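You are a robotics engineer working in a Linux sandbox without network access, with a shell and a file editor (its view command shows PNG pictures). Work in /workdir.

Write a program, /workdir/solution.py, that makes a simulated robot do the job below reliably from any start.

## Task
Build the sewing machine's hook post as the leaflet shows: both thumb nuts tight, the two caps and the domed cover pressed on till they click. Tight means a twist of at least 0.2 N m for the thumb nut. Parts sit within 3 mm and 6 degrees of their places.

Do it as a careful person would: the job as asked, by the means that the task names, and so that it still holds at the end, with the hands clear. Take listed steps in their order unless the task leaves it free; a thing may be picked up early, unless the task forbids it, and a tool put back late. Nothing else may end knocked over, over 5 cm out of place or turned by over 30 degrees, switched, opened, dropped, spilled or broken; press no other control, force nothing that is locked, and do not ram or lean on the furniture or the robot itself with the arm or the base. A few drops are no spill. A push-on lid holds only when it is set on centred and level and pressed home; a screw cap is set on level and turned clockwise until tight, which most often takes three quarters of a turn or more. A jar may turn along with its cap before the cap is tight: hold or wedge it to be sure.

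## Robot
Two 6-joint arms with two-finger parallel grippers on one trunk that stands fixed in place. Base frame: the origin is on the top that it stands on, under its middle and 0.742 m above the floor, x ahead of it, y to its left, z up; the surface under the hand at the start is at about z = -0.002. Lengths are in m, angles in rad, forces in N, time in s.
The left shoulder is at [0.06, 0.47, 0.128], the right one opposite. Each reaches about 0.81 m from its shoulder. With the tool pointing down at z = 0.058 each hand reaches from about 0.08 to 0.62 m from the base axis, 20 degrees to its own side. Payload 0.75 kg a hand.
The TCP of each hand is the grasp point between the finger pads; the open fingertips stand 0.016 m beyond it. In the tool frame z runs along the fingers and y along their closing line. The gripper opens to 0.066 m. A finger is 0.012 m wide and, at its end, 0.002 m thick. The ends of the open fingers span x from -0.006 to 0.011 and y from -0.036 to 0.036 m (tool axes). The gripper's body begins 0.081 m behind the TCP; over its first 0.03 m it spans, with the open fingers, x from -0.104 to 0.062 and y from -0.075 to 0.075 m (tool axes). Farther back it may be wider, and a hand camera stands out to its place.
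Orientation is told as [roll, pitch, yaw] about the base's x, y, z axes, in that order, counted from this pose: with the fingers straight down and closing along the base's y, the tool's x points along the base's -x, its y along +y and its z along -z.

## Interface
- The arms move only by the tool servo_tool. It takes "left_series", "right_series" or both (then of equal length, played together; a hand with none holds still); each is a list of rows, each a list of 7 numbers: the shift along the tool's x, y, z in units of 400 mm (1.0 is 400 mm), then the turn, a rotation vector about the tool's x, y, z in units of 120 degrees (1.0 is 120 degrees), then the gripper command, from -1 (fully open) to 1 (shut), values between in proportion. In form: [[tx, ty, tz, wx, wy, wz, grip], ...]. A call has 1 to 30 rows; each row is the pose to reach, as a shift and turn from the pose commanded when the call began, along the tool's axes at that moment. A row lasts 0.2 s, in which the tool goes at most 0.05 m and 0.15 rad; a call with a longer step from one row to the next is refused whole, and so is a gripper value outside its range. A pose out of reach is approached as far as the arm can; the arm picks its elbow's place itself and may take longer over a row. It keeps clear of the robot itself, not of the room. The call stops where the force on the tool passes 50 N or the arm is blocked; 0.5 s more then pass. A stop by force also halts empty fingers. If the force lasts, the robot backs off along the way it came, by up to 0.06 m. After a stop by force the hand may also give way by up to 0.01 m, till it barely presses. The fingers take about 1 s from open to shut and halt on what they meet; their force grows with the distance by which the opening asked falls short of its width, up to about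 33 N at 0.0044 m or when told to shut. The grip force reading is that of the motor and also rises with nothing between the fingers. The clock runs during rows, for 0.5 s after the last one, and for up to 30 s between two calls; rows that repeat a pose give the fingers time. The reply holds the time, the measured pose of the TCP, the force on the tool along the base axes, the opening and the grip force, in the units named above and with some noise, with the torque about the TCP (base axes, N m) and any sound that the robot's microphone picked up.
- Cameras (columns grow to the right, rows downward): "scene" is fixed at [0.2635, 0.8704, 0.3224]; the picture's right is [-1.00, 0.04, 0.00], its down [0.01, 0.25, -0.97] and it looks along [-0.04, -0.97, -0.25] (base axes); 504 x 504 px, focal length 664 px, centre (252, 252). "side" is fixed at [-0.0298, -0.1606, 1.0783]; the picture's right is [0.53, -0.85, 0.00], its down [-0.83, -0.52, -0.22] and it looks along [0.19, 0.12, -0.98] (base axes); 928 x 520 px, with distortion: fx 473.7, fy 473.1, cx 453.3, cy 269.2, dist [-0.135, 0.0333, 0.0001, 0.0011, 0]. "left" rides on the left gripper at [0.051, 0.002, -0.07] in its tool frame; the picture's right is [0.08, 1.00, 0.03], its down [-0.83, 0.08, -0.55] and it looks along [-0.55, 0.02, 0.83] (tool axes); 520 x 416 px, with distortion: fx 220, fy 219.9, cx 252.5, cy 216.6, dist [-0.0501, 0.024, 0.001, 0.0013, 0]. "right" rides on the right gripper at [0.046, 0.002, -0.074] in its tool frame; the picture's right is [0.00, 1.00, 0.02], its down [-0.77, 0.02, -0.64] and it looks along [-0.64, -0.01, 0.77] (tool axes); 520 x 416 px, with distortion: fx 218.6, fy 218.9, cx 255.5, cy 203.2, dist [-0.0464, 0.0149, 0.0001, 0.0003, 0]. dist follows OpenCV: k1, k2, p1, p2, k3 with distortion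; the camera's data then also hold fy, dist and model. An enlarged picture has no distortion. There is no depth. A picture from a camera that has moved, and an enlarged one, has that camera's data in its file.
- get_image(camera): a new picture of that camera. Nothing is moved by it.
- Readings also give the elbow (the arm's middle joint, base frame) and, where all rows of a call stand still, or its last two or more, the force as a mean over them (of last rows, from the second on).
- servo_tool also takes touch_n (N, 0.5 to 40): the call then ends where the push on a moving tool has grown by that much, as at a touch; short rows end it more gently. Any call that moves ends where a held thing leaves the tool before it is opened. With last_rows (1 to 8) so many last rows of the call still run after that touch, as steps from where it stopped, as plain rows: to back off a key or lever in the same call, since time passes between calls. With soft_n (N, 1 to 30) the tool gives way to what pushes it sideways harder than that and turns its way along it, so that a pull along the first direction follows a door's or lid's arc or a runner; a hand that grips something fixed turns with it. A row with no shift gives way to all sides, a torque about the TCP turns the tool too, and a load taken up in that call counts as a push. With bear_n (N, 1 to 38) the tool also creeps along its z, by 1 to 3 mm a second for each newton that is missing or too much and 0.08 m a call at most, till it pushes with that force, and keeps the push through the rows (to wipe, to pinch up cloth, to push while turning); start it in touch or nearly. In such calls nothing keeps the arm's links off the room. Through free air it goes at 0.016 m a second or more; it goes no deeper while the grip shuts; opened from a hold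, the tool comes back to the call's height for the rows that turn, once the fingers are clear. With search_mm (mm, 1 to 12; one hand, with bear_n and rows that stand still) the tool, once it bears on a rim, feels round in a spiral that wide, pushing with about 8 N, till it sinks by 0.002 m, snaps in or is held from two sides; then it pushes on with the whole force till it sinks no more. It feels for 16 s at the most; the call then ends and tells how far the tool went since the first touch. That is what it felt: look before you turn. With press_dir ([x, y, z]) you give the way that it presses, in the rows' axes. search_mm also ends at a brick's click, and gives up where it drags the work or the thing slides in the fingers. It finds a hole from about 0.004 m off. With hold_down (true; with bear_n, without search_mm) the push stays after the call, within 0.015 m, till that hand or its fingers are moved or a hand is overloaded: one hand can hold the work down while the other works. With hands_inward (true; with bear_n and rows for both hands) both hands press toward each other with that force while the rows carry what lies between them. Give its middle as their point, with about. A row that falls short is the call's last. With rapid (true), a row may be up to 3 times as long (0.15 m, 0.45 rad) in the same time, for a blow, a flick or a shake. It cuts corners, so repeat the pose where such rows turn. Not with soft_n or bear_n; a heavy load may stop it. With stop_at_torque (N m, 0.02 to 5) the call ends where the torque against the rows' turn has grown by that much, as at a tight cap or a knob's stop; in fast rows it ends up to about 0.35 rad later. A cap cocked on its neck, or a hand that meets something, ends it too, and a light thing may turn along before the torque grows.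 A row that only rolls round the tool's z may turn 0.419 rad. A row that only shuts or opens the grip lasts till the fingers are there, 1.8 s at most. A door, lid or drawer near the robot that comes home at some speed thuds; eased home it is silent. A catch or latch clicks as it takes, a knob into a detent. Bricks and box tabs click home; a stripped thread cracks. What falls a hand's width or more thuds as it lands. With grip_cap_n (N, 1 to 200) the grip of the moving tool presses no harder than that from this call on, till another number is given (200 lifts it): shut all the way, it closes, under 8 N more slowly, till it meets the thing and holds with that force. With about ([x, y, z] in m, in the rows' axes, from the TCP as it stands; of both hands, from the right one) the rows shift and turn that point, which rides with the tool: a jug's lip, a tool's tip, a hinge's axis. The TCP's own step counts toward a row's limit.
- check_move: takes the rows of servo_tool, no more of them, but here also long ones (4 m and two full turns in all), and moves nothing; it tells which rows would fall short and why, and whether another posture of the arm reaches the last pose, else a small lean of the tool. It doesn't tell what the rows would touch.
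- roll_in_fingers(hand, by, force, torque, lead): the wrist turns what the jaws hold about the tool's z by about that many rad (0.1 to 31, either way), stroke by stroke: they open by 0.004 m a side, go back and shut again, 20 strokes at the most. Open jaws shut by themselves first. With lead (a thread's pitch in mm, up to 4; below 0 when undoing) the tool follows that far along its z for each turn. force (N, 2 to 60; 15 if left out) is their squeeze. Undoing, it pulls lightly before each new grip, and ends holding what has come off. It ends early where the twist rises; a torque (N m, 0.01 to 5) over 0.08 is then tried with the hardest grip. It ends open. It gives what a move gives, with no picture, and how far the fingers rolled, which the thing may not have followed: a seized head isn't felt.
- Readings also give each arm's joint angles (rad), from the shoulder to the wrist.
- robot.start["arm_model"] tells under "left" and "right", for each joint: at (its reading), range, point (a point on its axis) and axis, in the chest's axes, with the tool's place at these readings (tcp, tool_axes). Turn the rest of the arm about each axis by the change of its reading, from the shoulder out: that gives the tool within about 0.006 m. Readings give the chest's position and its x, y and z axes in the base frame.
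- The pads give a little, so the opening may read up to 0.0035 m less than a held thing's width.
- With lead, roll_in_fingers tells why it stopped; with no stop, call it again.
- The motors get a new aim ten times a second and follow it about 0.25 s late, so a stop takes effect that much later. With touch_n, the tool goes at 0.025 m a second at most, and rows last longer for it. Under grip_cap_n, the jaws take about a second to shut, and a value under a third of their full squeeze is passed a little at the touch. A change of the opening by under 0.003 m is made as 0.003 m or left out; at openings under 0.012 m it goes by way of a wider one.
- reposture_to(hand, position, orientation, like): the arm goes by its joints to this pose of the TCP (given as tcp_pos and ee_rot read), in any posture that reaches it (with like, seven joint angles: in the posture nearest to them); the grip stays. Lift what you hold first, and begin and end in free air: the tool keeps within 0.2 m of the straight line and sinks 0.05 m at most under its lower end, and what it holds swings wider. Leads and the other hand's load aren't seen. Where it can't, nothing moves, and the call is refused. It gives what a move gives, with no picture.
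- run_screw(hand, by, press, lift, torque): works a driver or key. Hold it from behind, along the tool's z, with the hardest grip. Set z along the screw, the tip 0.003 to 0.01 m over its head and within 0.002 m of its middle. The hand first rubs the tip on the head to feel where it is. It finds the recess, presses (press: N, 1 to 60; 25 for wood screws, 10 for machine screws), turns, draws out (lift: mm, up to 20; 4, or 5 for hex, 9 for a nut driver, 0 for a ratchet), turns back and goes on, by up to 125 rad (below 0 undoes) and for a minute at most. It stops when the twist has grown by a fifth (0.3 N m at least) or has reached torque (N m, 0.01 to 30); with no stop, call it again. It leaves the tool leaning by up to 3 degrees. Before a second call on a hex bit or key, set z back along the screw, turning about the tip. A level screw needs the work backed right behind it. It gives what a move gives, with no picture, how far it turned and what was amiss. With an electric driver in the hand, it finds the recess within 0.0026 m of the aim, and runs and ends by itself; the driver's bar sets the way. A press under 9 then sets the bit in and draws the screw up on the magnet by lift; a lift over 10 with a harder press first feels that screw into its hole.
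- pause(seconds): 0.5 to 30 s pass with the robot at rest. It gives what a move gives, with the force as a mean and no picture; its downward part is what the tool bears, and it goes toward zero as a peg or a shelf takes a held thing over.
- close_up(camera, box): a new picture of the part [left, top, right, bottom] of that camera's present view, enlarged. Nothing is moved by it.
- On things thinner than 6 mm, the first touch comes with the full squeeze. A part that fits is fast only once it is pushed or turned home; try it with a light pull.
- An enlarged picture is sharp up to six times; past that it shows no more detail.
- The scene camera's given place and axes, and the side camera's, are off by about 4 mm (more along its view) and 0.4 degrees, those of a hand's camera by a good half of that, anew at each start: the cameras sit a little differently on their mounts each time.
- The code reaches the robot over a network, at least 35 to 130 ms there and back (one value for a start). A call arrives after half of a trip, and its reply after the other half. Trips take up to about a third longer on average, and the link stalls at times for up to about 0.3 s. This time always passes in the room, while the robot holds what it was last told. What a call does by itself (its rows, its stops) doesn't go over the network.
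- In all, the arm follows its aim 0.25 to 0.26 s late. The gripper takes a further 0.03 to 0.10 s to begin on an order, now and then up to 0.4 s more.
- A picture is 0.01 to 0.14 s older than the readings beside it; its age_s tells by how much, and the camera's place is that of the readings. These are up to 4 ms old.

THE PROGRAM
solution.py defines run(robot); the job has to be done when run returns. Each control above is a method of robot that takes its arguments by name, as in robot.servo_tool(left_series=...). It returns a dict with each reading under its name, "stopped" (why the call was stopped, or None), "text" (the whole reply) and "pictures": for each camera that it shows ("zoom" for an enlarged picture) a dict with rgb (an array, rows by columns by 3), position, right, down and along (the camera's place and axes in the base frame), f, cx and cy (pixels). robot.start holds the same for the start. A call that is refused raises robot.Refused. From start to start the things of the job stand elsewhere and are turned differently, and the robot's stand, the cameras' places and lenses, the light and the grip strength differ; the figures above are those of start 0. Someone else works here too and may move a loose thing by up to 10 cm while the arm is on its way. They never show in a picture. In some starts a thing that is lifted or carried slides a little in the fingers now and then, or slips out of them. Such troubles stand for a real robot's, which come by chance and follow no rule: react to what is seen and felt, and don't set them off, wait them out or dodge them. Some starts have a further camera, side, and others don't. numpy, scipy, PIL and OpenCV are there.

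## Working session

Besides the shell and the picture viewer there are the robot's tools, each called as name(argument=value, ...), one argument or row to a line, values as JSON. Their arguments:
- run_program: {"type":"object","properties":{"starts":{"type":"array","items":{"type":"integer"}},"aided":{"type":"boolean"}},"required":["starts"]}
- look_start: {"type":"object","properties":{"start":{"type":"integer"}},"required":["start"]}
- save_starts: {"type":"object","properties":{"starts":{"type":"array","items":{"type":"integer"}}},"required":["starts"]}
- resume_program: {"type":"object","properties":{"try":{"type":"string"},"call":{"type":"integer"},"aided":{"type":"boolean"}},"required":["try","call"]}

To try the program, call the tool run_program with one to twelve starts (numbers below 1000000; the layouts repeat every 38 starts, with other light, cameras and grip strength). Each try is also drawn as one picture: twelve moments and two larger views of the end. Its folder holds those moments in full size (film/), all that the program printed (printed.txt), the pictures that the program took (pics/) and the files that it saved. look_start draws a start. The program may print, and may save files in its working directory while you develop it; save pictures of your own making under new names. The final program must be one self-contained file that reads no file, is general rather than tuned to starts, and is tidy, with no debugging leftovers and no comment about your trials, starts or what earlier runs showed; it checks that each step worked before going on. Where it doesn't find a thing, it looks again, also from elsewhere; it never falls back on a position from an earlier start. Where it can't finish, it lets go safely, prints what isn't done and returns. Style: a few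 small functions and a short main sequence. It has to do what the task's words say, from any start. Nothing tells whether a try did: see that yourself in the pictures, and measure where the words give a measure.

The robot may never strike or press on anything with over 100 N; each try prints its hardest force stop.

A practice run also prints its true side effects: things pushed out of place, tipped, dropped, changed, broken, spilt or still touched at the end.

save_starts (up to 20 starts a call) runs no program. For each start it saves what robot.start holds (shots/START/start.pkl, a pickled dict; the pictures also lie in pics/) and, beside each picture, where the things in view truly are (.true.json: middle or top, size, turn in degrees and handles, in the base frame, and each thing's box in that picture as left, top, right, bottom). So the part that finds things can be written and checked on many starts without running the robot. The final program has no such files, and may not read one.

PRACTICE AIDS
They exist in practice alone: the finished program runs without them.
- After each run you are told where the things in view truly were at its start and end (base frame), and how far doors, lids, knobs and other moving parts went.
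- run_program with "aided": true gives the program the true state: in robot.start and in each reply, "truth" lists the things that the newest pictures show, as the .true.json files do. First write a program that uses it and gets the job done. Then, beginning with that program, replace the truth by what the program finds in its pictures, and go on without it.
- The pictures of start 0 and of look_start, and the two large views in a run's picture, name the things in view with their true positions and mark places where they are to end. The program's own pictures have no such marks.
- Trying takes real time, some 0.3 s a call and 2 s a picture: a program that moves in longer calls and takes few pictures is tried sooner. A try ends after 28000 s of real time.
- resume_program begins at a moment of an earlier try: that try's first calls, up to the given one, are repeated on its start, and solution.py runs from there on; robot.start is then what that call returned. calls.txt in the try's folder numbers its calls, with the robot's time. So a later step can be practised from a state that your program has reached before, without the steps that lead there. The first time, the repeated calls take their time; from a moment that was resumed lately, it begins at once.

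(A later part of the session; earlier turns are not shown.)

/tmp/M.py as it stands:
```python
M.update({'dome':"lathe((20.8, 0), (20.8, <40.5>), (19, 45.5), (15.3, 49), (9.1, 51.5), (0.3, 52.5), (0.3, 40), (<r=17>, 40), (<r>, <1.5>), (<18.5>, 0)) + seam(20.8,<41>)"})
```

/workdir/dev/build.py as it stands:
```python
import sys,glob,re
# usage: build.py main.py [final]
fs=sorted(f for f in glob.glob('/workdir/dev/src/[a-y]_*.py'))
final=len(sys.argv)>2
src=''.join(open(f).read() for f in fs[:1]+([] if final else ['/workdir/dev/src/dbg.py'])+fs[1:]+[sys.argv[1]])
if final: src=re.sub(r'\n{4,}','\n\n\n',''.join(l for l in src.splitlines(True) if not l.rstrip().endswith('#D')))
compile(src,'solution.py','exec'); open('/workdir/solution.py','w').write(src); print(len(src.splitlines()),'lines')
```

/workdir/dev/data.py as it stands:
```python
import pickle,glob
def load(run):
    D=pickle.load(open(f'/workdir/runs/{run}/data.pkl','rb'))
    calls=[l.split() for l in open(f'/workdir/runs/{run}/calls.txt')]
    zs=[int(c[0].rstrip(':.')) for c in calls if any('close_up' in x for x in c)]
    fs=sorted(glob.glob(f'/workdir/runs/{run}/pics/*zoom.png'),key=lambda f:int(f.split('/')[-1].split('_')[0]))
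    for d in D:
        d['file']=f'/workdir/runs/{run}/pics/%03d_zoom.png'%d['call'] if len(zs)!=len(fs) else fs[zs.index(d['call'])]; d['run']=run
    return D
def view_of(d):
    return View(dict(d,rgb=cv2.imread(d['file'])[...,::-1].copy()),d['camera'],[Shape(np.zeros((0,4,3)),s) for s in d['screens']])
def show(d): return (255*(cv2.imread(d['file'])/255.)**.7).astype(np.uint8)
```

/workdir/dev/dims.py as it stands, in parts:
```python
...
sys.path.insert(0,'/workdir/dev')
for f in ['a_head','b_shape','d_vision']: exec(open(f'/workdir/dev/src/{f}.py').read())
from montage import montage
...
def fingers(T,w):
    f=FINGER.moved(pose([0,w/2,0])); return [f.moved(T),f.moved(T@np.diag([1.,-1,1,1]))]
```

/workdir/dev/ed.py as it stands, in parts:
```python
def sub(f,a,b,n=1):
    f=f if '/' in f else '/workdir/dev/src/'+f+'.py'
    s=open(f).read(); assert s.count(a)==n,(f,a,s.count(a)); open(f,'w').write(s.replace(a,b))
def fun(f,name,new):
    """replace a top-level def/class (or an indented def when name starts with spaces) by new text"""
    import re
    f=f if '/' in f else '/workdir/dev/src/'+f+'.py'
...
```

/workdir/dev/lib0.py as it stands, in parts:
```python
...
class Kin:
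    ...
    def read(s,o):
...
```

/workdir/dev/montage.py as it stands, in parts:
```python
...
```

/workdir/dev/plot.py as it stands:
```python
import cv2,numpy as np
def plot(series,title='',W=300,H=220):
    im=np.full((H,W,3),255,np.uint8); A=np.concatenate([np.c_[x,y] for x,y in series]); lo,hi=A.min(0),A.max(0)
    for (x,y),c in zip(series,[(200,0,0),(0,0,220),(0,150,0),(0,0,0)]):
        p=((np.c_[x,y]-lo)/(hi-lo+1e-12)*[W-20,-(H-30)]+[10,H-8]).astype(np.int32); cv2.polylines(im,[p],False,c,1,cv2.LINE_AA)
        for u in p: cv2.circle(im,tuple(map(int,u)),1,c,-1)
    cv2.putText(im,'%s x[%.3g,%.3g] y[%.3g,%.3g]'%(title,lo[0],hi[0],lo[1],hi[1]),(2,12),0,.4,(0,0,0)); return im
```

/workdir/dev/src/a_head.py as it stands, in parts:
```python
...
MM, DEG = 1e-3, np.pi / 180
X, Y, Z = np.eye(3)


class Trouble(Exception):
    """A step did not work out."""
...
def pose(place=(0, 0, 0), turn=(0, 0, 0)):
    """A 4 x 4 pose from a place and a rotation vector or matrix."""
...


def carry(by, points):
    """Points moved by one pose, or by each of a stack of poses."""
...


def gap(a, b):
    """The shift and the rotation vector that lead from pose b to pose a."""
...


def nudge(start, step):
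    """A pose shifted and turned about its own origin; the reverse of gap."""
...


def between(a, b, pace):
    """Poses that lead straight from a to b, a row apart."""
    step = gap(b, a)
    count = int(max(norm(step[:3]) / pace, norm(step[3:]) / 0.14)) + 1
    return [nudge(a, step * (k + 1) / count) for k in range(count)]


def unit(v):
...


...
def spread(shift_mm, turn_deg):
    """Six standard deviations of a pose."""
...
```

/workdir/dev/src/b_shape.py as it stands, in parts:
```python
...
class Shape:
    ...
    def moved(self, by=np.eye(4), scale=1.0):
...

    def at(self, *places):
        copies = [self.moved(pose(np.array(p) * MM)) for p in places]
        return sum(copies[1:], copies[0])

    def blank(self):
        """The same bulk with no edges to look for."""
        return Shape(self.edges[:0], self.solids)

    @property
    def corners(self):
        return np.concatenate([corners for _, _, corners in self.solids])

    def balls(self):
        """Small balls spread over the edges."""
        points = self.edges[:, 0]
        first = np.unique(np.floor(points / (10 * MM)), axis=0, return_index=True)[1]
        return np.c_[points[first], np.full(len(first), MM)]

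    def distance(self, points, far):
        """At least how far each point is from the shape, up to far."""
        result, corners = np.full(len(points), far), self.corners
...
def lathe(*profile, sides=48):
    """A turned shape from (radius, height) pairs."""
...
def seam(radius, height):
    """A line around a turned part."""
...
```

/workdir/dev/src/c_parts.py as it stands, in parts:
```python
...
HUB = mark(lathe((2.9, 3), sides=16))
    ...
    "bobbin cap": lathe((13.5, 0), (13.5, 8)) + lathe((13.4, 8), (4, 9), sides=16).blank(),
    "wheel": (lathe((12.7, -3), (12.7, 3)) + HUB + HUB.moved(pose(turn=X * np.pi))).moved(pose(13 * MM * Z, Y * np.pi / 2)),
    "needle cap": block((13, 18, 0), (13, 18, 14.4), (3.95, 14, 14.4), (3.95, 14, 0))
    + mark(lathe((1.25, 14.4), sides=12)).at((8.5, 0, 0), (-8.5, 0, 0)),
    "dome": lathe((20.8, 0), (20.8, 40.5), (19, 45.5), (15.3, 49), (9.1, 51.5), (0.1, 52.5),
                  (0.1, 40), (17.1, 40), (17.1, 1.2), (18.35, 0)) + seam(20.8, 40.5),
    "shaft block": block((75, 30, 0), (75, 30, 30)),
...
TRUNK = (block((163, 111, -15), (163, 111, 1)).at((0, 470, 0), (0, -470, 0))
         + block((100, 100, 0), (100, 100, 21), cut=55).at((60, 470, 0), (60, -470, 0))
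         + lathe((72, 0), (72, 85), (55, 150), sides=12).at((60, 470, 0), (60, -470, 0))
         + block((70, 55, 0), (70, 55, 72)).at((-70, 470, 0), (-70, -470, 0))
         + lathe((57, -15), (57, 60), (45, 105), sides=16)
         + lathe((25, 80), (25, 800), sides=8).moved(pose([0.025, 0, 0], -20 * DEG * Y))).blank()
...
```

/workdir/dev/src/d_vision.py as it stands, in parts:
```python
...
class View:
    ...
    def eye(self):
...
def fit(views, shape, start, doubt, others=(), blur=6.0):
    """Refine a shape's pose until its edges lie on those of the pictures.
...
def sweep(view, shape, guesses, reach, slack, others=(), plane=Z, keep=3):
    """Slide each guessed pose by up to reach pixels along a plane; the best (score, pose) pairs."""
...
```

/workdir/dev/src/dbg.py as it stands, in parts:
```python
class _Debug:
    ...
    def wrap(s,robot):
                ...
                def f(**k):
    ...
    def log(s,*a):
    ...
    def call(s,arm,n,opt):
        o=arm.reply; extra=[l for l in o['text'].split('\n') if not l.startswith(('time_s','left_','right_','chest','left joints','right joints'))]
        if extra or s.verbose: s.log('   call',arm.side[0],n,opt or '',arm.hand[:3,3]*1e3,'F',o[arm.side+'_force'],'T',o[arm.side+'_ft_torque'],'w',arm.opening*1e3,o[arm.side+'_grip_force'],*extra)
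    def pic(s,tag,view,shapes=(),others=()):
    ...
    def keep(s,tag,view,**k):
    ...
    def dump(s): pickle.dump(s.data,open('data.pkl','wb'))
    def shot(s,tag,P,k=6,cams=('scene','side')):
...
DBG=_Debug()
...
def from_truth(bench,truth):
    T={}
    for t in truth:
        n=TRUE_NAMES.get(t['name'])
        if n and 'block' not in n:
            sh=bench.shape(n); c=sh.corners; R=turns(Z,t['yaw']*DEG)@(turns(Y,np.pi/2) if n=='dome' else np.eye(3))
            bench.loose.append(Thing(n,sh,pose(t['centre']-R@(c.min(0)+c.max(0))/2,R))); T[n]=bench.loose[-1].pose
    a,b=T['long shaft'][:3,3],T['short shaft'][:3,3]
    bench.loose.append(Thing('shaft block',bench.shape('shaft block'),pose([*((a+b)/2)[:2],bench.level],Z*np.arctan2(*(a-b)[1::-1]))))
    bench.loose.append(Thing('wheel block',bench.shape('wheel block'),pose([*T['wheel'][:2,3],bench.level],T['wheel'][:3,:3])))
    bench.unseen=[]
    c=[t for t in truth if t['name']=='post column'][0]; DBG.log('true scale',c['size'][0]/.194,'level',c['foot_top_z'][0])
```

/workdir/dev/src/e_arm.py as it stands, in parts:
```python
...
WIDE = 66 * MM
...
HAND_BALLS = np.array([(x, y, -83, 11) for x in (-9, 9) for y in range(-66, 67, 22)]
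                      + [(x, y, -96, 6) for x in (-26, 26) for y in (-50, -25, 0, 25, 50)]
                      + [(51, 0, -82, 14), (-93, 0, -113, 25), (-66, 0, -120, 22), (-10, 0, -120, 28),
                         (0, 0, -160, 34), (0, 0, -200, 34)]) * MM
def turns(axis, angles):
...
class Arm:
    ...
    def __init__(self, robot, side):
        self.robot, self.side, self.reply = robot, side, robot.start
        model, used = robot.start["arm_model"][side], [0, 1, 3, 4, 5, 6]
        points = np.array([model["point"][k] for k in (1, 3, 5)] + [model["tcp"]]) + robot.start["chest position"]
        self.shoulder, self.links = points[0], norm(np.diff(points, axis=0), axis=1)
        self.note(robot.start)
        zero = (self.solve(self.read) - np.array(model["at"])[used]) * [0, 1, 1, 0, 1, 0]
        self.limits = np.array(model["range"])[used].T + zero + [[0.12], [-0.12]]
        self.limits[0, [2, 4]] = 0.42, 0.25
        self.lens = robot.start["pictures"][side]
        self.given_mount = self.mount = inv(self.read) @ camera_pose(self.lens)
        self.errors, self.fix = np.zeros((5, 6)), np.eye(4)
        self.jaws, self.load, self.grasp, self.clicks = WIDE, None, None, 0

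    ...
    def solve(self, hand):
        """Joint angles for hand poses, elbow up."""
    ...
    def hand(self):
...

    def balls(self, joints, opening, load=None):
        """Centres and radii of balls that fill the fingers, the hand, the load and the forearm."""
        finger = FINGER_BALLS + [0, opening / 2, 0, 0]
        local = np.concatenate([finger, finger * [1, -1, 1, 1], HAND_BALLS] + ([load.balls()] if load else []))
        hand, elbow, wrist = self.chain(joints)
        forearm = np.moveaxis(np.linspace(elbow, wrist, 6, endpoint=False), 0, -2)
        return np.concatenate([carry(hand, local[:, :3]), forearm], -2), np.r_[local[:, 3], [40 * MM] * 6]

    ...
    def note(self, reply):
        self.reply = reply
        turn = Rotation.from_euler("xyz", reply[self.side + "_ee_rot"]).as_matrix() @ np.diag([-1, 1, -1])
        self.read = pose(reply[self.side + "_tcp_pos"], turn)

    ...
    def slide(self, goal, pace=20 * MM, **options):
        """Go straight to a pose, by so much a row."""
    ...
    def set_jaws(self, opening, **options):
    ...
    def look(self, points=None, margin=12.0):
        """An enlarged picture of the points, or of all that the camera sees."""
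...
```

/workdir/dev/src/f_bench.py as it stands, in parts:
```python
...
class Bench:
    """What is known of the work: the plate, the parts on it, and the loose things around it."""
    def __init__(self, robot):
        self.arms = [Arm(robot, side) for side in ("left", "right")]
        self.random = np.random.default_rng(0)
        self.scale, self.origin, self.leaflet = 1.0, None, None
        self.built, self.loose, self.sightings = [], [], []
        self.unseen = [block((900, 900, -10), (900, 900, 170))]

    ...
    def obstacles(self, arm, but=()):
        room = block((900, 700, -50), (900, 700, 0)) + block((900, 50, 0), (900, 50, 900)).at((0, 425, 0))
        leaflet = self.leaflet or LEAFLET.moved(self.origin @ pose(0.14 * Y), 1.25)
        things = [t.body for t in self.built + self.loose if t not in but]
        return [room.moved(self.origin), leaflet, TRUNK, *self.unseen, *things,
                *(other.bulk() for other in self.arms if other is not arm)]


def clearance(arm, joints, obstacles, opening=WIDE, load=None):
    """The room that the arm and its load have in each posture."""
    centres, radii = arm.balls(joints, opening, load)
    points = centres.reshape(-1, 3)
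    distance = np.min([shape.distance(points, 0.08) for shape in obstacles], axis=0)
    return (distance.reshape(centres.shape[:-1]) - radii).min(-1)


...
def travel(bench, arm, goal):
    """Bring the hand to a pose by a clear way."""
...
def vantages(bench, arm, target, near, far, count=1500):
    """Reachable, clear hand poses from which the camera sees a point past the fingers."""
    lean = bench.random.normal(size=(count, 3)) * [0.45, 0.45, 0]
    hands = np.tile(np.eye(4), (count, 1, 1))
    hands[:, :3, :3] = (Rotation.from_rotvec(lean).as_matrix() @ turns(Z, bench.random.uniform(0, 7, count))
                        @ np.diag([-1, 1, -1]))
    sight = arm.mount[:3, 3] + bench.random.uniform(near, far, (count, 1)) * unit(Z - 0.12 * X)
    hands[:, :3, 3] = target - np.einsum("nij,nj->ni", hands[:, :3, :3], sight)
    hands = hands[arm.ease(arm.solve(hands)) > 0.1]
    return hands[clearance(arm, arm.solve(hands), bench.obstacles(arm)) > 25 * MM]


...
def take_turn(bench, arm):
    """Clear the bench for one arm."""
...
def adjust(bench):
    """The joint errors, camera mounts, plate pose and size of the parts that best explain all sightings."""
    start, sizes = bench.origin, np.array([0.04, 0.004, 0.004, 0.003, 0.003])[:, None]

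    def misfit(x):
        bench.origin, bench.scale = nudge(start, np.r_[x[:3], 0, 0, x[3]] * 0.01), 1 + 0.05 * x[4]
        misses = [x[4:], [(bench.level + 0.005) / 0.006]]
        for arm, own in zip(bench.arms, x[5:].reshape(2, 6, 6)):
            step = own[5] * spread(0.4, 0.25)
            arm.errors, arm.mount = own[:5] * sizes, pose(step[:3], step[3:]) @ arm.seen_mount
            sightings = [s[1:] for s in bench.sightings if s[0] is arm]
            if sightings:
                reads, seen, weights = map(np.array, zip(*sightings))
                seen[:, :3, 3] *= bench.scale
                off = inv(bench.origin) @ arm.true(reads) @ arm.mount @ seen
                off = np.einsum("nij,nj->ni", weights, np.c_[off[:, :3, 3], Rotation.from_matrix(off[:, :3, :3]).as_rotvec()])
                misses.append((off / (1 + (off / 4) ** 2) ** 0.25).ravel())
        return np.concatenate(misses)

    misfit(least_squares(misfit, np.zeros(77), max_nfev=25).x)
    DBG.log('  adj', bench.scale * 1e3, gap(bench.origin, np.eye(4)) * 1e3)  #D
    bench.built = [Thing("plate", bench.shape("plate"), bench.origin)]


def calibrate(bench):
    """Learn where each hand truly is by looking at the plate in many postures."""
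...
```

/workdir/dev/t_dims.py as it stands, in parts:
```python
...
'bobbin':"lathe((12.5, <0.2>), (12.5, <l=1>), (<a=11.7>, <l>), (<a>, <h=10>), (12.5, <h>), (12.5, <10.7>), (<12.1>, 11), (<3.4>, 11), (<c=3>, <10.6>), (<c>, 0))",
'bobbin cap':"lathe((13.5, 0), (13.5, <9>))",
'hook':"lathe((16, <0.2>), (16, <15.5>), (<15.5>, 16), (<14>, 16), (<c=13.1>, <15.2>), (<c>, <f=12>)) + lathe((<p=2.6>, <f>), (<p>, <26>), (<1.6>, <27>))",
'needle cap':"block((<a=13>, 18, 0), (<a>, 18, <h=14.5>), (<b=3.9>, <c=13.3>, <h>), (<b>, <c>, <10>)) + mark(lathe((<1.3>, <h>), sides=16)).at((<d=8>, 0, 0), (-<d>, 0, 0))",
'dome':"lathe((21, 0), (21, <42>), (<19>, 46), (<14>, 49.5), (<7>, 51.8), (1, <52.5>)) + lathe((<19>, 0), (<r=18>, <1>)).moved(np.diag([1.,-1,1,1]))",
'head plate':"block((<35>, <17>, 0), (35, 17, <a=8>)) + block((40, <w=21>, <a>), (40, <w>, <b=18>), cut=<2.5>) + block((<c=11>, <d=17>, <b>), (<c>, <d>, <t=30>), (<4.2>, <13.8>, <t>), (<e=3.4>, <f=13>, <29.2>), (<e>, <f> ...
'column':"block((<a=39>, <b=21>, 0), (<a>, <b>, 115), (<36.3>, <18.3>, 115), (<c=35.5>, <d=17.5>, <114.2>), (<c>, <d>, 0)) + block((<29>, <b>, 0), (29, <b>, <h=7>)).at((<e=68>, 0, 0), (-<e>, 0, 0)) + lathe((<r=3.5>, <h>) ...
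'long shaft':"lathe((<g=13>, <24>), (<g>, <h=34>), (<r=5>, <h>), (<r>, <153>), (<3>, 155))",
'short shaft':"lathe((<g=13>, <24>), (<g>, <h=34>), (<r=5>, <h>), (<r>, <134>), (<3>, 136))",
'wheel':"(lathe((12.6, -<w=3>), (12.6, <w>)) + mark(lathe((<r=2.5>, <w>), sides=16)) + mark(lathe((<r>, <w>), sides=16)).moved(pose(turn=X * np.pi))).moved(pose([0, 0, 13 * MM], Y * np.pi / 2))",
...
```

View /tmp/a.png

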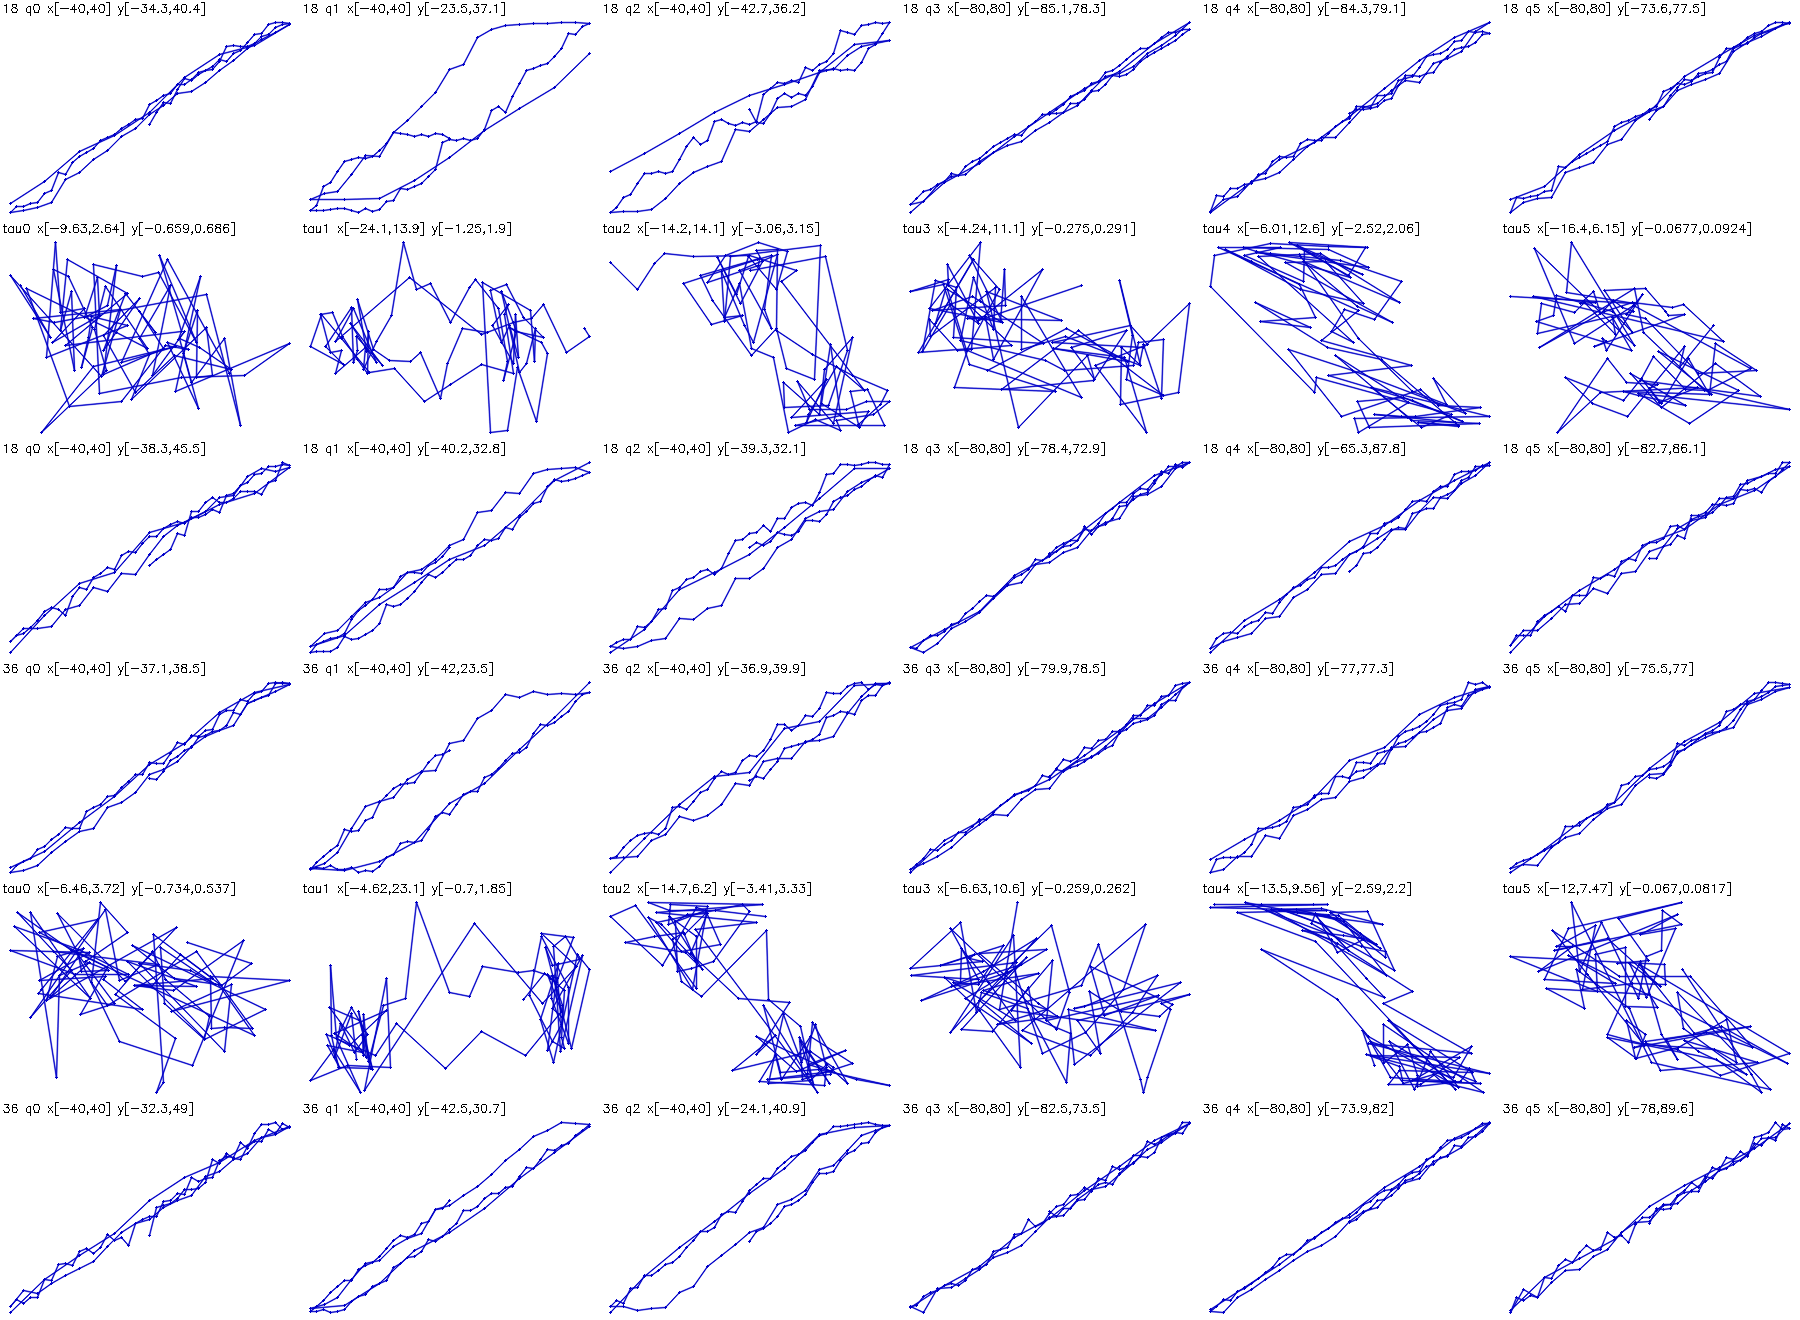

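```bash
cd /workdir; python3 - <<'E'
import sys,pickle,numpy as np
np.set_printoptions(precision=2,suppress=True,linewidth=200)
for s in (18,36):
    for k,(q0,J,rec) in enumerate(pickle.load(open(f'/workdir/runs/010_start{s}/f.pkl','rb'))):
        v=np.array([r[0] for r in rec])[:,None]*[1,-1,1,2,2,2]*1e3; q=np.array([r[1] for r in rec])*1e3
        e=(q-v)[38:60]; x=e@J.T; c,sn=np.cos(q0[0]),np.sin(q0[0]); R=np.array([[c,-sn,0],[sn,c,0],[0,0,1]]); x=np.c_[x[:,:3]@R,x[:,3:]@R]
        print(s,'joint',np.diff(e,axis=0).std(0)/2**.5,'cart',np.diff(x,axis=0).std(0)/2**.5,'lag3',(x[3:]-x[:-3]).std(0)/2**.5)
print((x-x.mean(0)).T)
E
```

```text
18 joint [1.29 1.75 2.34 1.72 2.77 3.29] cart [0.51 0.45 0.46 1.5  2.97 2.55] lag3 [0.65 0.75 0.62 1.7  3.62 3.46]
18 joint [1.88 1.26 1.48 1.68 1.82 4.25] cart [0.36 0.4  0.41 0.95 1.71 2.6 ] lag3 [0.72 0.51 0.64 1.26 2.25 2.27]
36 joint [1.25 1.06 1.6  1.93 3.4  2.51] cart [0.58 0.38 0.48 1.58 3.55 2.  ] lag3 [0.52 0.53 0.4  1.31 3.5  3.07]
36 joint [2.54 1.1  1.23 2.96 1.55 4.92] cart [0.3  0.43 0.3  2.14 1.33 2.53] lag3 [0.24 0.44 0.37 2.08 1.62 2.42]
[[-0.29  0.12  0.22  0.    0.63 -0.09 -0.3   0.37 -0.15 -0.14  0.12 -0.61 -0.33  0.33 -0.01  0.41  0.26 -0.24 -0.05  0.1  -0.06 -0.29]
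 [ 0.4  -0.27  0.   -0.62 -0.2  -0.49 -0.47  0.39  0.28 -0.07  0.06 -0.11  0.29 -0.16 -0.31  0.04 -0.25  0.92 -0.68  0.35  0.3   0.59]
 [-0.15  0.1  -0.18  0.24  0.16 -0.29 -0.49  0.23 -0.18 -0.08  0.13  0.48  0.49  0.19  0.41  0.18 -0.56 -0.68  0.07 -0.07  0.43 -0.45]
 [ 0.26  2.07  0.07 -2.74 -1.71  2.99 -0.86  3.33 -0.12 -1.37  1.3  -2.31 -1.86 -0.72 -2.91 -4.3  -1.2   3.4  -1.77  2.68  3.65  2.11]
 [-0.24 -2.94 -1.69 -0.29  1.16  1.72  2.19 -0.09  2.36 -0.25 -1.26  0.08  1.3   0.21 -1.95 -1.6   1.81  0.54  0.62 -2.67  0.27  0.72]
 [ 1.17 -1.89  2.24 -1.01  1.14  4.77  1.   -0.43 -4.28  2.98 -0.28 -4.24 -1.62 -0.77 -4.26 -0.67  0.82 -1.84  5.08  2.19  0.89 -0.99]]
```

```bash
cd /workdir
python3 - <<'E'
exec(open('dev/ed.py').read())
sub('c_parts','''(lathe((12.7, -3), (12.7, 3)) + HUB + HUB.moved(pose(turn=X * np.pi))).moved(pose(13 * MM * Z, Y * np.pi / 2)),''','''lathe((12.7, -3), (12.7, 3)) + HUB + HUB.moved(pose(turn=X * np.pi)),''')
sub('c_parts','(20.8, 40.5), (19','(20.8, 40.1), (19'); sub('c_parts','seam(20.8, 40.5)','seam(20.8, 40.1)')
sub('a_head','X, Y, Z = np.eye(3)\n','X, Y, Z = np.eye(3)\nDOWN = np.diag([-1.0, 1, -1])\n')
for f in ('e_arm','f_bench'):
    p=f'dev/src/{f}.py'; s=open(p).read().replace('np.diag([-1, 1, -1])','DOWN'); open(p,'w').write(s)
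sub('a_head','def between(','''def raised(start, height):
    return pose(Z * height) @ start


def between(''')
fun('f_bench','clearance','''
def gaps(arm, joints, obstacles, opening=WIDE, load=None):
    """The room around each ball of the arm and its load, in each posture."""
    centres, radii = arm.balls(joints, opening, load)
    points = centres.reshape(-1, 3)
    distance = np.min([shape.distance(points, 0.08) for shape in obstacles], axis=0)
    return distance.reshape(centres.shape[:-1]) - radii


def clearance(*args):
    return gaps(*args).min(-1)
''')
sub('f_bench','self.built, self.loose, self.sightings = [], [], []','self.built, self.loose, self.sightings, self.letdowns = [], [], [], []')
fun('e_arm','    settle','''
    def settle(self, goal, slack, point=np.zeros(3), tries=8):
        """Come down on a pose, making up for the joints' friction until a point of the hand is within slack."""
        at = pose(point)
        for attempt in range(tries):
            miss = gap(goal @ at, self.hand @ at)
            if norm(miss[:2]) < slack and -1.5 * slack < miss[2] < 3 * slack and norm(miss[3:]) < 20 * slack:
                return
            miss[:2] *= 0.8 if attempt else 1
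            miss[2] = 0.5 * miss[2] if miss[2] > 0 else min(0.7 * miss[2], miss[2] + 3 * MM)
            if not self.slide(nudge(self.hand @ at, miss) @ inv(at), 10 * MM):
                raise Trouble("the hand was stopped short")
''')
sub('e_arm','''    def balls(self, joints''','''    @property
    def force(self):
        return np.array(self.reply.get(self.side + "_mean force", self.reply[self.side + "_force"]))

    def balls(self, joints''')
sub('e_arm','''        self.reply = reply
''','''        self.reply = reply
        self.clicks += "click" in reply["text"]
''')
sub('e_arm','self.robot, self.side, self.reply = robot, side, robot.start','self.robot, self.side, self.clicks = robot, side, 0')
sub('e_arm','self.jaws, self.load, self.grasp, self.clicks = WIDE, None, None, 0','self.jaws, self.load, self.grasp = WIDE, None, None')
sub('dbg',"if n=='dome' else","if n in('dome','wheel') else")
sub('dbg',"T['wheel'][:3,:3])","T['wheel'][:3,:3]@turns(Y,-np.pi/2))")
sub('dbg',"s.log('   call',arm.side[0],n,opt or '',arm.hand[:3,3]*1e3,'F',o[arm.side+'_force']","s.log('   ',arm.side[0],n,opt or '',(arm.hand[:3,3]*1e3).round(1),'F',arm.force")
E
cat > dev/src/g_plan.py <<'E'
# ---------------------------------------------------------------- choosing grasps

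LEANS = np.arange(-90, 91, 15) * DEG
ON_EDGE = pose(turn=Y * np.pi / 2)
PAD = np.array([3, 0, 12]) * MM


@dataclass
class Hold:
    """Where the fingers take a part (mm): across what width, how high, how deep, and how they are turned."""
    width: float
    height: float
    depth: float = 4
    turn: tuple = (0, 0, 0)

    def grips(self, scale):
        """Hand poses in the part's frame, leaning about the closing line."""
        for lean in LEANS:
            height = max(self.height * scale, 1.8 + self.depth * np.cos(lean) + 5 * abs(np.sin(lean)))
            yield (pose(turn=np.array(self.turn) * DEG) @ pose(Z * height * MM, turns(Y, lean) @ DOWN)
                   @ pose(np.array([-3, 0, self.depth - 16]) * MM))


def alike(count, middle=None):
    """The turns that leave a part as it is; with a middle height, it may also be turned over."""
    over = [] if middle is None else [pose(2 * middle * MM * Z, X * np.pi)]
    return np.array([pose(turn=Z * 2 * np.pi * k / count) @ flip for flip in [np.eye(4), *over] for k in range(count)])


HANDLING = {
    "bush": (alike(24), [Hold(23, 23)]),
    "long shaft": (alike(24), [Hold(10, 142, 10)]),
    "short shaft": (alike(24), [Hold(10, 124, 10)]),
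    "column": (alike(2), [Hold(42, 103, 12)]),
    "nut": (alike(24), [Hold(27, 19.5)]),
    "head plate": (alike(1), [Hold(42, 12), Hold(42, 12, turn=(0, 0, 180))]),
    "bearing": (alike(24), [Hold(22, 4)]),
    "hook": (alike(24), [Hold(32, 9, 6)]),
    "bobbin": (alike(24), [Hold(25, 9)]),
    "bobbin cap": (alike(24), [Hold(27, 5)]),
    "wheel": (alike(24, 0), [Hold(6, 6, turn=(90, 0, 0)), Hold(26, 0)]),
    "needle cap": (alike(2), [Hold(36, 8, 5), Hold(26, 8, 5, turn=(0, 0, 90))]),
    "dome": (alike(24), [Hold(41.6, 28, 9)]),
}


@dataclass
class Place:
    """Where a part rests, how far it must rise to come free, and how far it may drop into it."""
    pose: np.ndarray
    rise: float = 25 * MM
    drop: float = 0.0


HOVER = 20 * MM


def effort(bench, arm, thing, place, grips, width):
    """How awkward each grip is at a place, for each way round of the part; infinite where it cannot be done."""
    hands = place.pose @ HANDLING[thing.name][0][:, None] @ grips
    joints = arm.solve(np.array([raised(hands, h) for h in np.linspace(place.drop, place.rise + HOVER, 3)]))
    ease = arm.ease(joints).min(0) - np.maximum(abs(np.diff(joints, axis=0)).max((0, -1)) - 0.6, 0)
    fair, result = (ease > 0) & (hands[..., 2, 2] < 0.1), np.full(ease.shape, np.inf)
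    if fair.any():
        hands, joints = hands[fair], joints[:, fair]
        room = gaps(arm, joints, bench.obstacles(None, [thing]), width + 10 * MM).min(0)
        sight = unit(carry(hands, arm.mount[:3, 3]) - carry(hands, PAD))
        cost = (np.exp(-ease[fair] / 0.15) + 1.5 * (1 + hands[:, 2, 2]) + np.exp(-room[:, 12:] / (4 * MM)).sum(1) / 4
                + np.exp(-clearance(arm, joints[0], [TRUNK]) / (25 * MM)) + 0.5 * np.exp((sight[:, 2] - 1) / 0.04))
        for letdown in bench.letdowns:
            cost += 2 * np.exp(-norm((hands - letdown) * [1, 1, 1, 10], axis=(1, 2)) ** 2)
        result[fair] = np.where(room.min(1) > 0.2 * MM, cost, np.inf)
    return result


def plan(bench, thing, goal):
    """The arm, its pose and the width with which to take a thing, and the place to bring it to next."""
    holds = HANDLING[thing.name][1]
    choices = [(arm, np.array(list(hold.grips(bench.scale))), hold.width * MM * bench.scale)
               for arm in bench.arms for hold in holds]

    def efforts(place):
        return np.array([effort(bench, arm, thing, place, *rest) for arm, *rest in choices])

    first, places = efforts(Place(thing.pose)), [goal]
    table, onward = np.array([efforts(goal).min(1)]), np.zeros(1)
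    if (first.min(1) + table).min() > 4:
        places += free_places(bench, thing)
        table = np.array([efforts(place).min(1) for place in places])
        hops, onward = (table[:, None] + table).min((2, 3)) + 1, np.r_[0, [np.inf] * (len(places) - 1)]
        for _ in range(3):
            onward = np.minimum(onward, (hops + onward).min(1))
    total = first.min(1) + table + onward[:, None, None]
    where, choice, lean = np.unravel_index(total.argmin(), total.shape)
    DBG.log('plan', thing.name, total.min(), 'via', where, choices[choice][0].side, choice, 'lean', LEANS[lean] / DEG)  #D
    if np.isinf(total.min()):
        raise Trouble(f"no hand can take the {thing.name}")
    arm, grips, width = choices[choice]
    return arm, thing.pose @ HANDLING[thing.name][0][first[choice, :, lean].argmin()] @ grips[lean], width, places[where]


def free_places(bench, thing):
    """Places on the bare table where a thing can be put down and taken anew."""
    spots = np.array([(x, y, bench.level + 8 * MM) for x in np.arange(0.1, 0.5, 0.02) for y in np.arange(-0.3, 0.31, 0.02)])
    room = np.min([shape.distance(spots, 0.12) for shape in bench.obstacles(None, [thing])[1:]], axis=0)
    room -= 0.1 * abs(spots[:, 1])
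    places = []
    for _ in range(3):
        spot = spots[room.argmax()]
        room[norm(spots - spot, axis=1) < 0.12] = -1
        places += [Place(pose(spot - 8 * MM * Z, Z * a * DEG)) for a in range(0, 360 // len(HANDLING[thing.name][0]), 30)]
    others = bench.obstacles(None, [thing])[1:]
    return [p for p in places if min(o.distance(carry(p.pose, thing.shape.balls()[:, :3]), 1.0).min() for o in others) > 12 * MM]


E
cat > dev/src/h_work.py <<'E'
# ---------------------------------------------------------------- taking and placing

def take(bench, arm, thing, grip, width):
    """Pick a thing up, after a last look at where it is."""
    take_turn(bench, arm)
    hold, others = inv(thing.pose) @ grip, [t.body for t in bench.built + bench.loose if t is not thing]
    travel(bench, arm, raised(grip, 45 * MM))
    for height in (45 * MM, 22 * MM):
        arm.settle(raised(thing.pose @ hold, height), 4 * MM)
        view = arm.look(thing.body.corners, 25)
        guess = sweep(view, thing.shape, [thing.pose], 90, 4, others)[0][1]
        match = fit([view], thing.shape.moved(pose(turn=guess[:3, :3])), pose(guess[:3, 3]), spread([4, 4, 1.5], [0.4, 0.4, 3 if len(HANDLING[thing.name][0]) < 3 else 0.01]), others)
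        match.pose = match.pose @ pose(turn=guess[:3, :3])
        DBG.log('pre', thing.name, match.quality, gap(match.pose, thing.pose) * 1e3); DBG.pic('pre', view, [thing.shape.moved(match.pose)], others); DBG.keep('pre', view, name=thing.name, pose=match.pose, scale=bench.scale)  #D
        if match.quality < 0.4:
            raise Trouble(f"the {thing.name} is not where it was")
        thing.pose = match.pose
    arm.jaws = min(width + 12 * MM, WIDE)
    arm.settle(raised(thing.pose @ hold, 15 * MM), 2 * MM, PAD)
    arm.settle(thing.pose @ hold, 0.7 * MM, PAD)
    arm.set_jaws(0)
    DBG.log('gripped', arm.opening * 1e3, width * 1e3, gap(arm.hand, thing.pose @ hold) * 1e3)  #D
    arm.load, arm.grasp = thing, inv(arm.hand) @ thing.pose
    arm.grasp[1, 3] = inv(hold)[1, 3]
    arm.slide(raised(arm.hand, 50 * MM), 8 * MM)
    see_load(bench, arm, arm.look(carry(arm.hand @ arm.grasp, thing.shape.corners), 20))


def see_load(bench, arm, view, others=()):
    """Measure how the load sits between the fingers."""
    if arm.opening < 1.5 * MM:
        raise Trouble(f"the {arm.load.name} has left the fingers")
    shape = arm.load.shape.moved(pose(-PAD) @ arm.grasp)
    match = fit([view], shape, arm.hand @ pose(PAD), spread([1.5, 0.5, 1.5], [1, 3, 1]), others, blur=10)
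    DBG.log('load', match.quality, gap(inv(arm.hand @ pose(PAD)) @ match.pose, np.eye(4)) * 1e3); DBG.pic('load', view, [shape.moved(match.pose), *others]); DBG.keep('load', view, name=arm.load.name, hand=arm.hand, grasp=arm.grasp, scale=bench.scale, built=[(t.name, t.pose) for t in bench.built])  #D
    arm.grasp = inv(arm.hand) @ match.pose @ pose(-PAD) @ arm.grasp


def align(bench, arm, body):
    """Correct the hand's pose, and that of its load, by a picture of the work around a body."""
    held = [arm.load.shape.moved(arm.hand @ arm.grasp)] if arm.load else []
    corners = np.concatenate([shape.corners for shape in [body, *held]])
    view = arm.look(corners, 45)
    work = sum((t.body for t in bench.built[1:]), bench.built[0].body)
    pivot = pose([*body.corners.mean(0)[:2], body.corners[:, 2].min()])
    match = fit([view], work.moved(inv(pivot)), pivot, spread(1.5, 0.4), held or [body], blur=10)
    DBG.log('align', match.quality, gap(match.pose, pivot) * 1e3)  #D
    if match.quality > 0.4:
        arm.fix = pivot @ inv(match.pose) @ arm.fix
        view.camera = arm.hand @ arm.mount
    if held:
        see_load(bench, arm, view, [work])
    return view, work


def sink(arm, target, push):
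    """Lower the load until it is home or bears with the given force; how high it still is."""
    free = arm.force[2]
    for _ in range(40):
        now = arm.hand @ arm.grasp
        miss = gap(target, now)
        DBG.log('  sink', miss * 1e3, arm.force)  #D
        if arm.force[2] > min(free, 6) + push or miss[2] > 2 * MM:
            break
        step = 0.6 * (miss - np.clip(miss, -spread(0.4, 0.3), spread(0.4, 0.3)))
        step[2] = -4 * MM
        if not arm.slide(nudge(now, step) @ inv(arm.grasp), 2.5 * MM):
            break
    return (arm.hand @ arm.grasp - target)[2, 3]


def put(bench, arm, place, gate):
    """Bring the load over its place and let it down into it."""
    thing = arm.load
    ways = effort(bench, arm, thing, place, inv(arm.grasp)[None], arm.opening)
    if np.isinf(ways.min()):
        raise Trouble(f"the {thing.name} sits badly in the fingers")
    target = place.pose @ HANDLING[thing.name][0][ways.argmin()]
    body = thing.shape.moved(target)
    travel(bench, arm, raised(target @ inv(arm.grasp), place.rise + HOVER))
    align(bench, arm, body)
    arm.settle(raised(target @ inv(arm.grasp), place.rise + 10 * MM), 2 * MM, arm.grasp[:3, 3])
    for _ in range(4):
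        arm.settle(raised(target @ inv(arm.grasp), gate + 8 * MM), 2 * MM, arm.grasp[:3, 3])
        align(bench, arm, body)
        arm.settle(raised(target @ inv(arm.grasp), gate + 2.5 * MM), 0.6 * MM, arm.grasp[:3, 3])
        left = sink(arm, target, 8)
        DBG.log('left', left * 1e3)  #D
        align(bench, arm, body)
        left = (arm.hand @ arm.grasp - target)[2, 3]
        DBG.log('left', left * 1e3); DBG.shot('put', target[:3, 3])  #D
        if left < place.drop + 1.5 * MM:
            return target
    raise Trouble(f"the {thing.name} does not go in")


def let_go(arm, rise):
    """Open the fingers a little and lift the hand off."""
    arm.load.pose = arm.hand @ arm.grasp
    arm.set_jaws(arm.opening + 11 * MM)
    arm.load = None
    arm.slide(raised(arm.hand, rise), 8 * MM)
    arm.set_jaws(WIDE)


E
cat > dev/m_build.py <<'E'
STEPS = [("bush", 19, 11, 18, 18, 0), ("bush", -19, 11, 18, 18, 0), ("long shaft", 19, 14, 24, 24, 0), ("short shaft", -19, 14, 24, 24, 0),
         ("column", 0, 29, 140, 20, 0), ("nut", 82, 36.4, 13, 13, 12), ("nut", -82, 36.4, 13, 13, 12), ("head plate", 0, 138, 30.5, 30.5, 0),
         ("bearing", 19, 154, 14.5, 14.5, 3.5), ("hook", 19, 161.5, 7, 7, 0), ("bobbin", 19, 172.5, 16, 16, 3.5), ("bobbin cap", 19, 183.5, 5, 5, 2),
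         ("wheel", -22, 170, 11, 11, 1), ("needle cap", -22, 168, 15, 15, 2), ("dome", 19, 154, 38.5, 38.5, 3)]
def run(robot):
    robot=DBG.wrap(robot); bench=Bench(robot)
    try:
        calibrate(bench); from_truth(bench,robot.start['truth'])
        for name,x,z,rise,gate,drop in STEPS:
            if name=='nut': continue
            k=MM*bench.scale; goal=Place(bench.origin@pose([x*k,0,z*k])@(ON_EDGE if name=='wheel' else np.eye(4)),rise*k,drop*k)
            thing=[t for t in bench.loose if t.name==name][0]
            for _ in range(3):
                arm,grip,width,place=plan(bench,thing,goal)
                take(bench,arm,thing,grip,width)
                target=put(bench,arm,place,gate*k if place is goal else 0)
                let_go(arm,50*MM); thing.pose=target
                if place is goal: break
            view,work=align(bench,arm,thing.body); m=fit([view],thing.shape,thing.pose,spread([.3,.3,3],1.5),[work],blur=10)
            DBG.log('CHECK',name,m.quality,gap(m.pose,thing.pose)*1e3); DBG.pic('check',view,[thing.shape.moved(m.pose),work])
            bench.loose.remove(thing); bench.built.append(thing)
    except Exception: DBG.log(traceback.format_exc())
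    DBG.dump()
E
python3 - <<'E'
exec(open('/workdir/dev/ed.py').read())
sub('f_bench','if other is not arm)]','if arm and other is not arm)]')
sub('f_bench',"    DBG.log('  adj', bench.scale * 1e3, gap(bench.origin, np.eye(4)) * 1e3)  #D\n",'')
sub('e_arm','np.concatenate([finger, finger * [1, -1, 1, 1], HAND_BALLS]','np.concatenate([np.c_[finger, finger * [1, -1, 1, 1]].reshape(-1, 4), HAND_BALLS]')
E
python3 dev/build.py dev/m_build.py
```

```text
1105 lines
```

run_program(
  starts=[18],
  aided=true,
)

```text
start 18: the program ran to its end; ended at 141 s after 99 calls; force stops 0; side effects: post bush1 is still touched; picture: runs/011_start18/film.png
truly, at the start (base frame, m): flanged bush middle [0.273, 0.22, 0.007], turned 75.0 degrees; short feed shaft middle [0.358, 0.393, 0.067], turned -51.0 degrees; flanged bush middle [0.117, 0.285, 0.007], turned 34.0 degrees; long hook shaft middle [0.356, 0.313, 0.077], turned -101.0 degrees; post column middle [0.294, -0.285, 0.051], turned -64.0 degrees; head plate middle [0.134, -0.019, 0.008], turned -158.0 degrees; ball bearing middle [0.126, -0.115, -0.003], turned -93.0 degrees; rotary hook middle [0.127, 0.089, 0.007], turned 168.0 degrees; green bobbin middle [0.359, 0.16, -0.001], turned -38.0 degrees; feed wheel middle [0.206, 0.235, 0.012], turned 99.0 degrees; thumb nut middle [0.054, 0.178, 0.006], turned 31.0 degrees; thumb nut middle [0.024, 0.338, 0.006], turned 64.0 degrees; bobbin cap middle [0.161, -0.292, -0.002], turned -14.0 degrees; needle plate cap middle [0.35, 0.076, 0.0], turned -143.0 degrees; domed cover middle [0.166, -0.175, 0.014], turned -36.0 degrees; shaft block middle [0.357, 0.353, 0.008], turned -91.0 degrees
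truly, at the end (base frame, m): flanged bush middle [0.258, 0.017, 0.017], turned 109.0 degrees; short feed shaft middle [0.358, 0.393, 0.067], turned -51.0 degrees; flanged bush middle [0.116, 0.289, 0.052], turned 34.0 degrees; long hook shaft middle [0.356, 0.313, 0.077], turned -101.0 degrees; post column middle [0.294, -0.285, 0.051], turned -64.0 degrees; head plate middle [0.134, -0.019, 0.008], turned -158.0 degrees; ball bearing middle [0.126, -0.115, -0.003], turned -93.0 degrees; rotary hook middle [0.127, 0.089, 0.007], turned 168.0 degrees; green bobbin middle [0.359, 0.16, -0.001], turned -38.0 degrees; feed wheel middle [0.206, 0.235, 0.012], turned 99.0 degrees; thumb nut middle [0.054, 0.178, 0.006], turned 31.0 degrees; thumb nut middle [0.024, 0.338, 0.006], turned 64.0 degrees; bobbin cap middle [0.161, -0.292, -0.002], turned -14.0 degrees; needle plate cap middle [0.35, 0.076, 0.0], turned -143.0 degrees; domed cover middle [0.166, -0.175, 0.014], turned -36.0 degrees; slotted block middle [0.208, 0.235, 0.0], turned -81.0 degrees
```

```bash
cd /workdir; grep -v sight runs/011_start18/log.txt | cut -c1-150 | tr -s ' ' | head -150
```

```text
[2 2s 2r] fingers left 0.9035 [-1.22 0.54 0.62 -0.39 -0.78 -0.38]
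[4 4s 3r] fingers right 0.8597 [ 4.4 0.66 -0.6 1.59 -1.41 -1.89]
[6 4s 5r] plate 0.7991 940.6 [ 0.26 0.03 -0.02 0.03 -0.07 -1.47]
[46 88s 62r] calibrated 0.9911 [ 251.51 37.86 -4.92 0. 0. -1493.74] [array([ 20.59, -1.99, 1.97, -62.16, 40.25, 53.34]), array
[46 88s 62r] true scale 1 level -0.007
[46 88s 62r] plan bush 0.5116 via 0 left 0 lean 0
[50 99s 68r] pre bush 0.7813 [-4.75 -3.44 1.39 -5.79 -4.67 -0. ]
[52 100s 69r] pre bush 0.802 [ 0.27 -0.44 -0.16 -4.36 -1.06 0. ]
[56 104s 71r] gripped 21.8 22.8 [ 0.62 -0.12 -0.26 -1.43 -0.85 -3.37]
[58 106s 73r] load 0.6658 [-0.63 0.28 1.01 -0.33 12.14 -0.27]
[60 108s 75r] align 0.8455 [ 0.71 -3.02 -0.86 0.7 -4.75 2.22]
[60 108s 75r] load 0.6538 [-0.32 -0.08 0.55 -2.7 11.65 0.27]
[64 111s 77r] align 0.7854 [-0.05 -0.01 -0.62 1.71 -0.87 -1.49]
[64 111s 77r] load 0.6817 [ 0.03 0.04 -0.04 1.85 2.37 -0.25]
[72 117s 82r] sink [ 0.38 -1.91 -18.71 -5.75 -2.22 -3.23] [-2.8 7. -1.6]
[73 118s 82r] sink [ 0.26 -1.45 -17.64 -7.02 -4.1 -3.09] [-2.4 7.8 0.2]
[74 119s 83r] sink [ -0.25 -0.52 -16.01 -5.76 -2.14 -3.44] [-1.1 5.6 0.3]
[75 120s 84r] sink [ 0.25 1.15 -13.99 -1.55 -1.57 -1.96] [-0.8 2.7 2.2]
[76 121s 85r] sink [-0.01 1.4 -9.1 -3.5 -0.98 -2.51] [0.1 1.7 3.4]
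[77 122s 86r] sink [-0.06 1.34 -5.72 -1.2 -0.99 -1.2 ] [-0.8 1.5 3.6]
[78 123s 86r] sink [ 0.08 1.57 -1.3 1.14 1.15 -2.19] [ 0.4 -0.5 3.3]
[79 124s 87r] sink [-0.16 1.73 1.19 2.23 1.19 -2.61] [ 1.8 -4.2 11.2]
[79 124s 87r] left -1.192
[80 124s 88r] align 0.8864 [ 0.05 -0.59 0.1 -1.4 6.87 4.5 ]
[80 124s 88r] load 0.7106 [-0.24 0. 0.28 4.65 15.03 -0.09]
[80 124s 88r] left -1.61
[86 128s 92r] align 0.8439 [-0.13 0.44 0.42 -3.69 -4.91 -2.08]
[86 128s 92r] CHECK bush 0.787 [ 0.36 -0.1 -1.32 31.05 -17.12 0.23]
[86 128s 92r] plan bush 0.5559 via 0 left 0 lean 0
[89 132s 95r] pre bush 0.7669 [-5.61 -3.9 0.65 -4.69 -3.5 -0. ]
[92 134s 96r] pre bush 0.7229 [-0.06 -0.65 -0.3 -1.3 -2.05 -0. ]
[97 139s 99r] gripped 21.5 22.8 [ 0.42 0.06 -1.84 -2.55 -2.71 -1.31]
[99 141s 101r] load 0.5802 [-0.74 0.25 0.88 1.98 11.17 -0.27]
[99 141s 101r] Traceback (most recent call last):
 File "solution.py", line 1098, in run
 target=put(bench,arm,place,gate*k if place is goal else 0)
 File "solution.py", line 1054, in put
 raise Trouble(f"the {thing.name} sits badly in the fingers")
<run_path>.Trouble: the bush sits badly in the fingers
```

```bash
cd /workdir; ls runs/011_start18/*.jpg | tr '\n' ' '; python3 dev/montage.py /tmp/a.jpg 3 1 runs/011_start18/v00{52,58,64,80_load,86,99}*.jpg
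```

```text
runs/011_start18/v0050_pre.jpg runs/011_start18/v0052_pre.jpg runs/011_start18/v0058_load.jpg runs/011_start18/v0060_load.jpg runs/011_start18/v0064_load.jpg runs/011_start18/v0080_load.jpg runs/011_start18/v0081_put_scene.jpg runs/011_start18/v0082_put_side.jpg runs/011_start18/v0086_check.jpg runs/011_start18/v0089_pre.jpg runs/011_start18/v0092_pre.jpg runs/011_start18/v0099_load.jpg 
```

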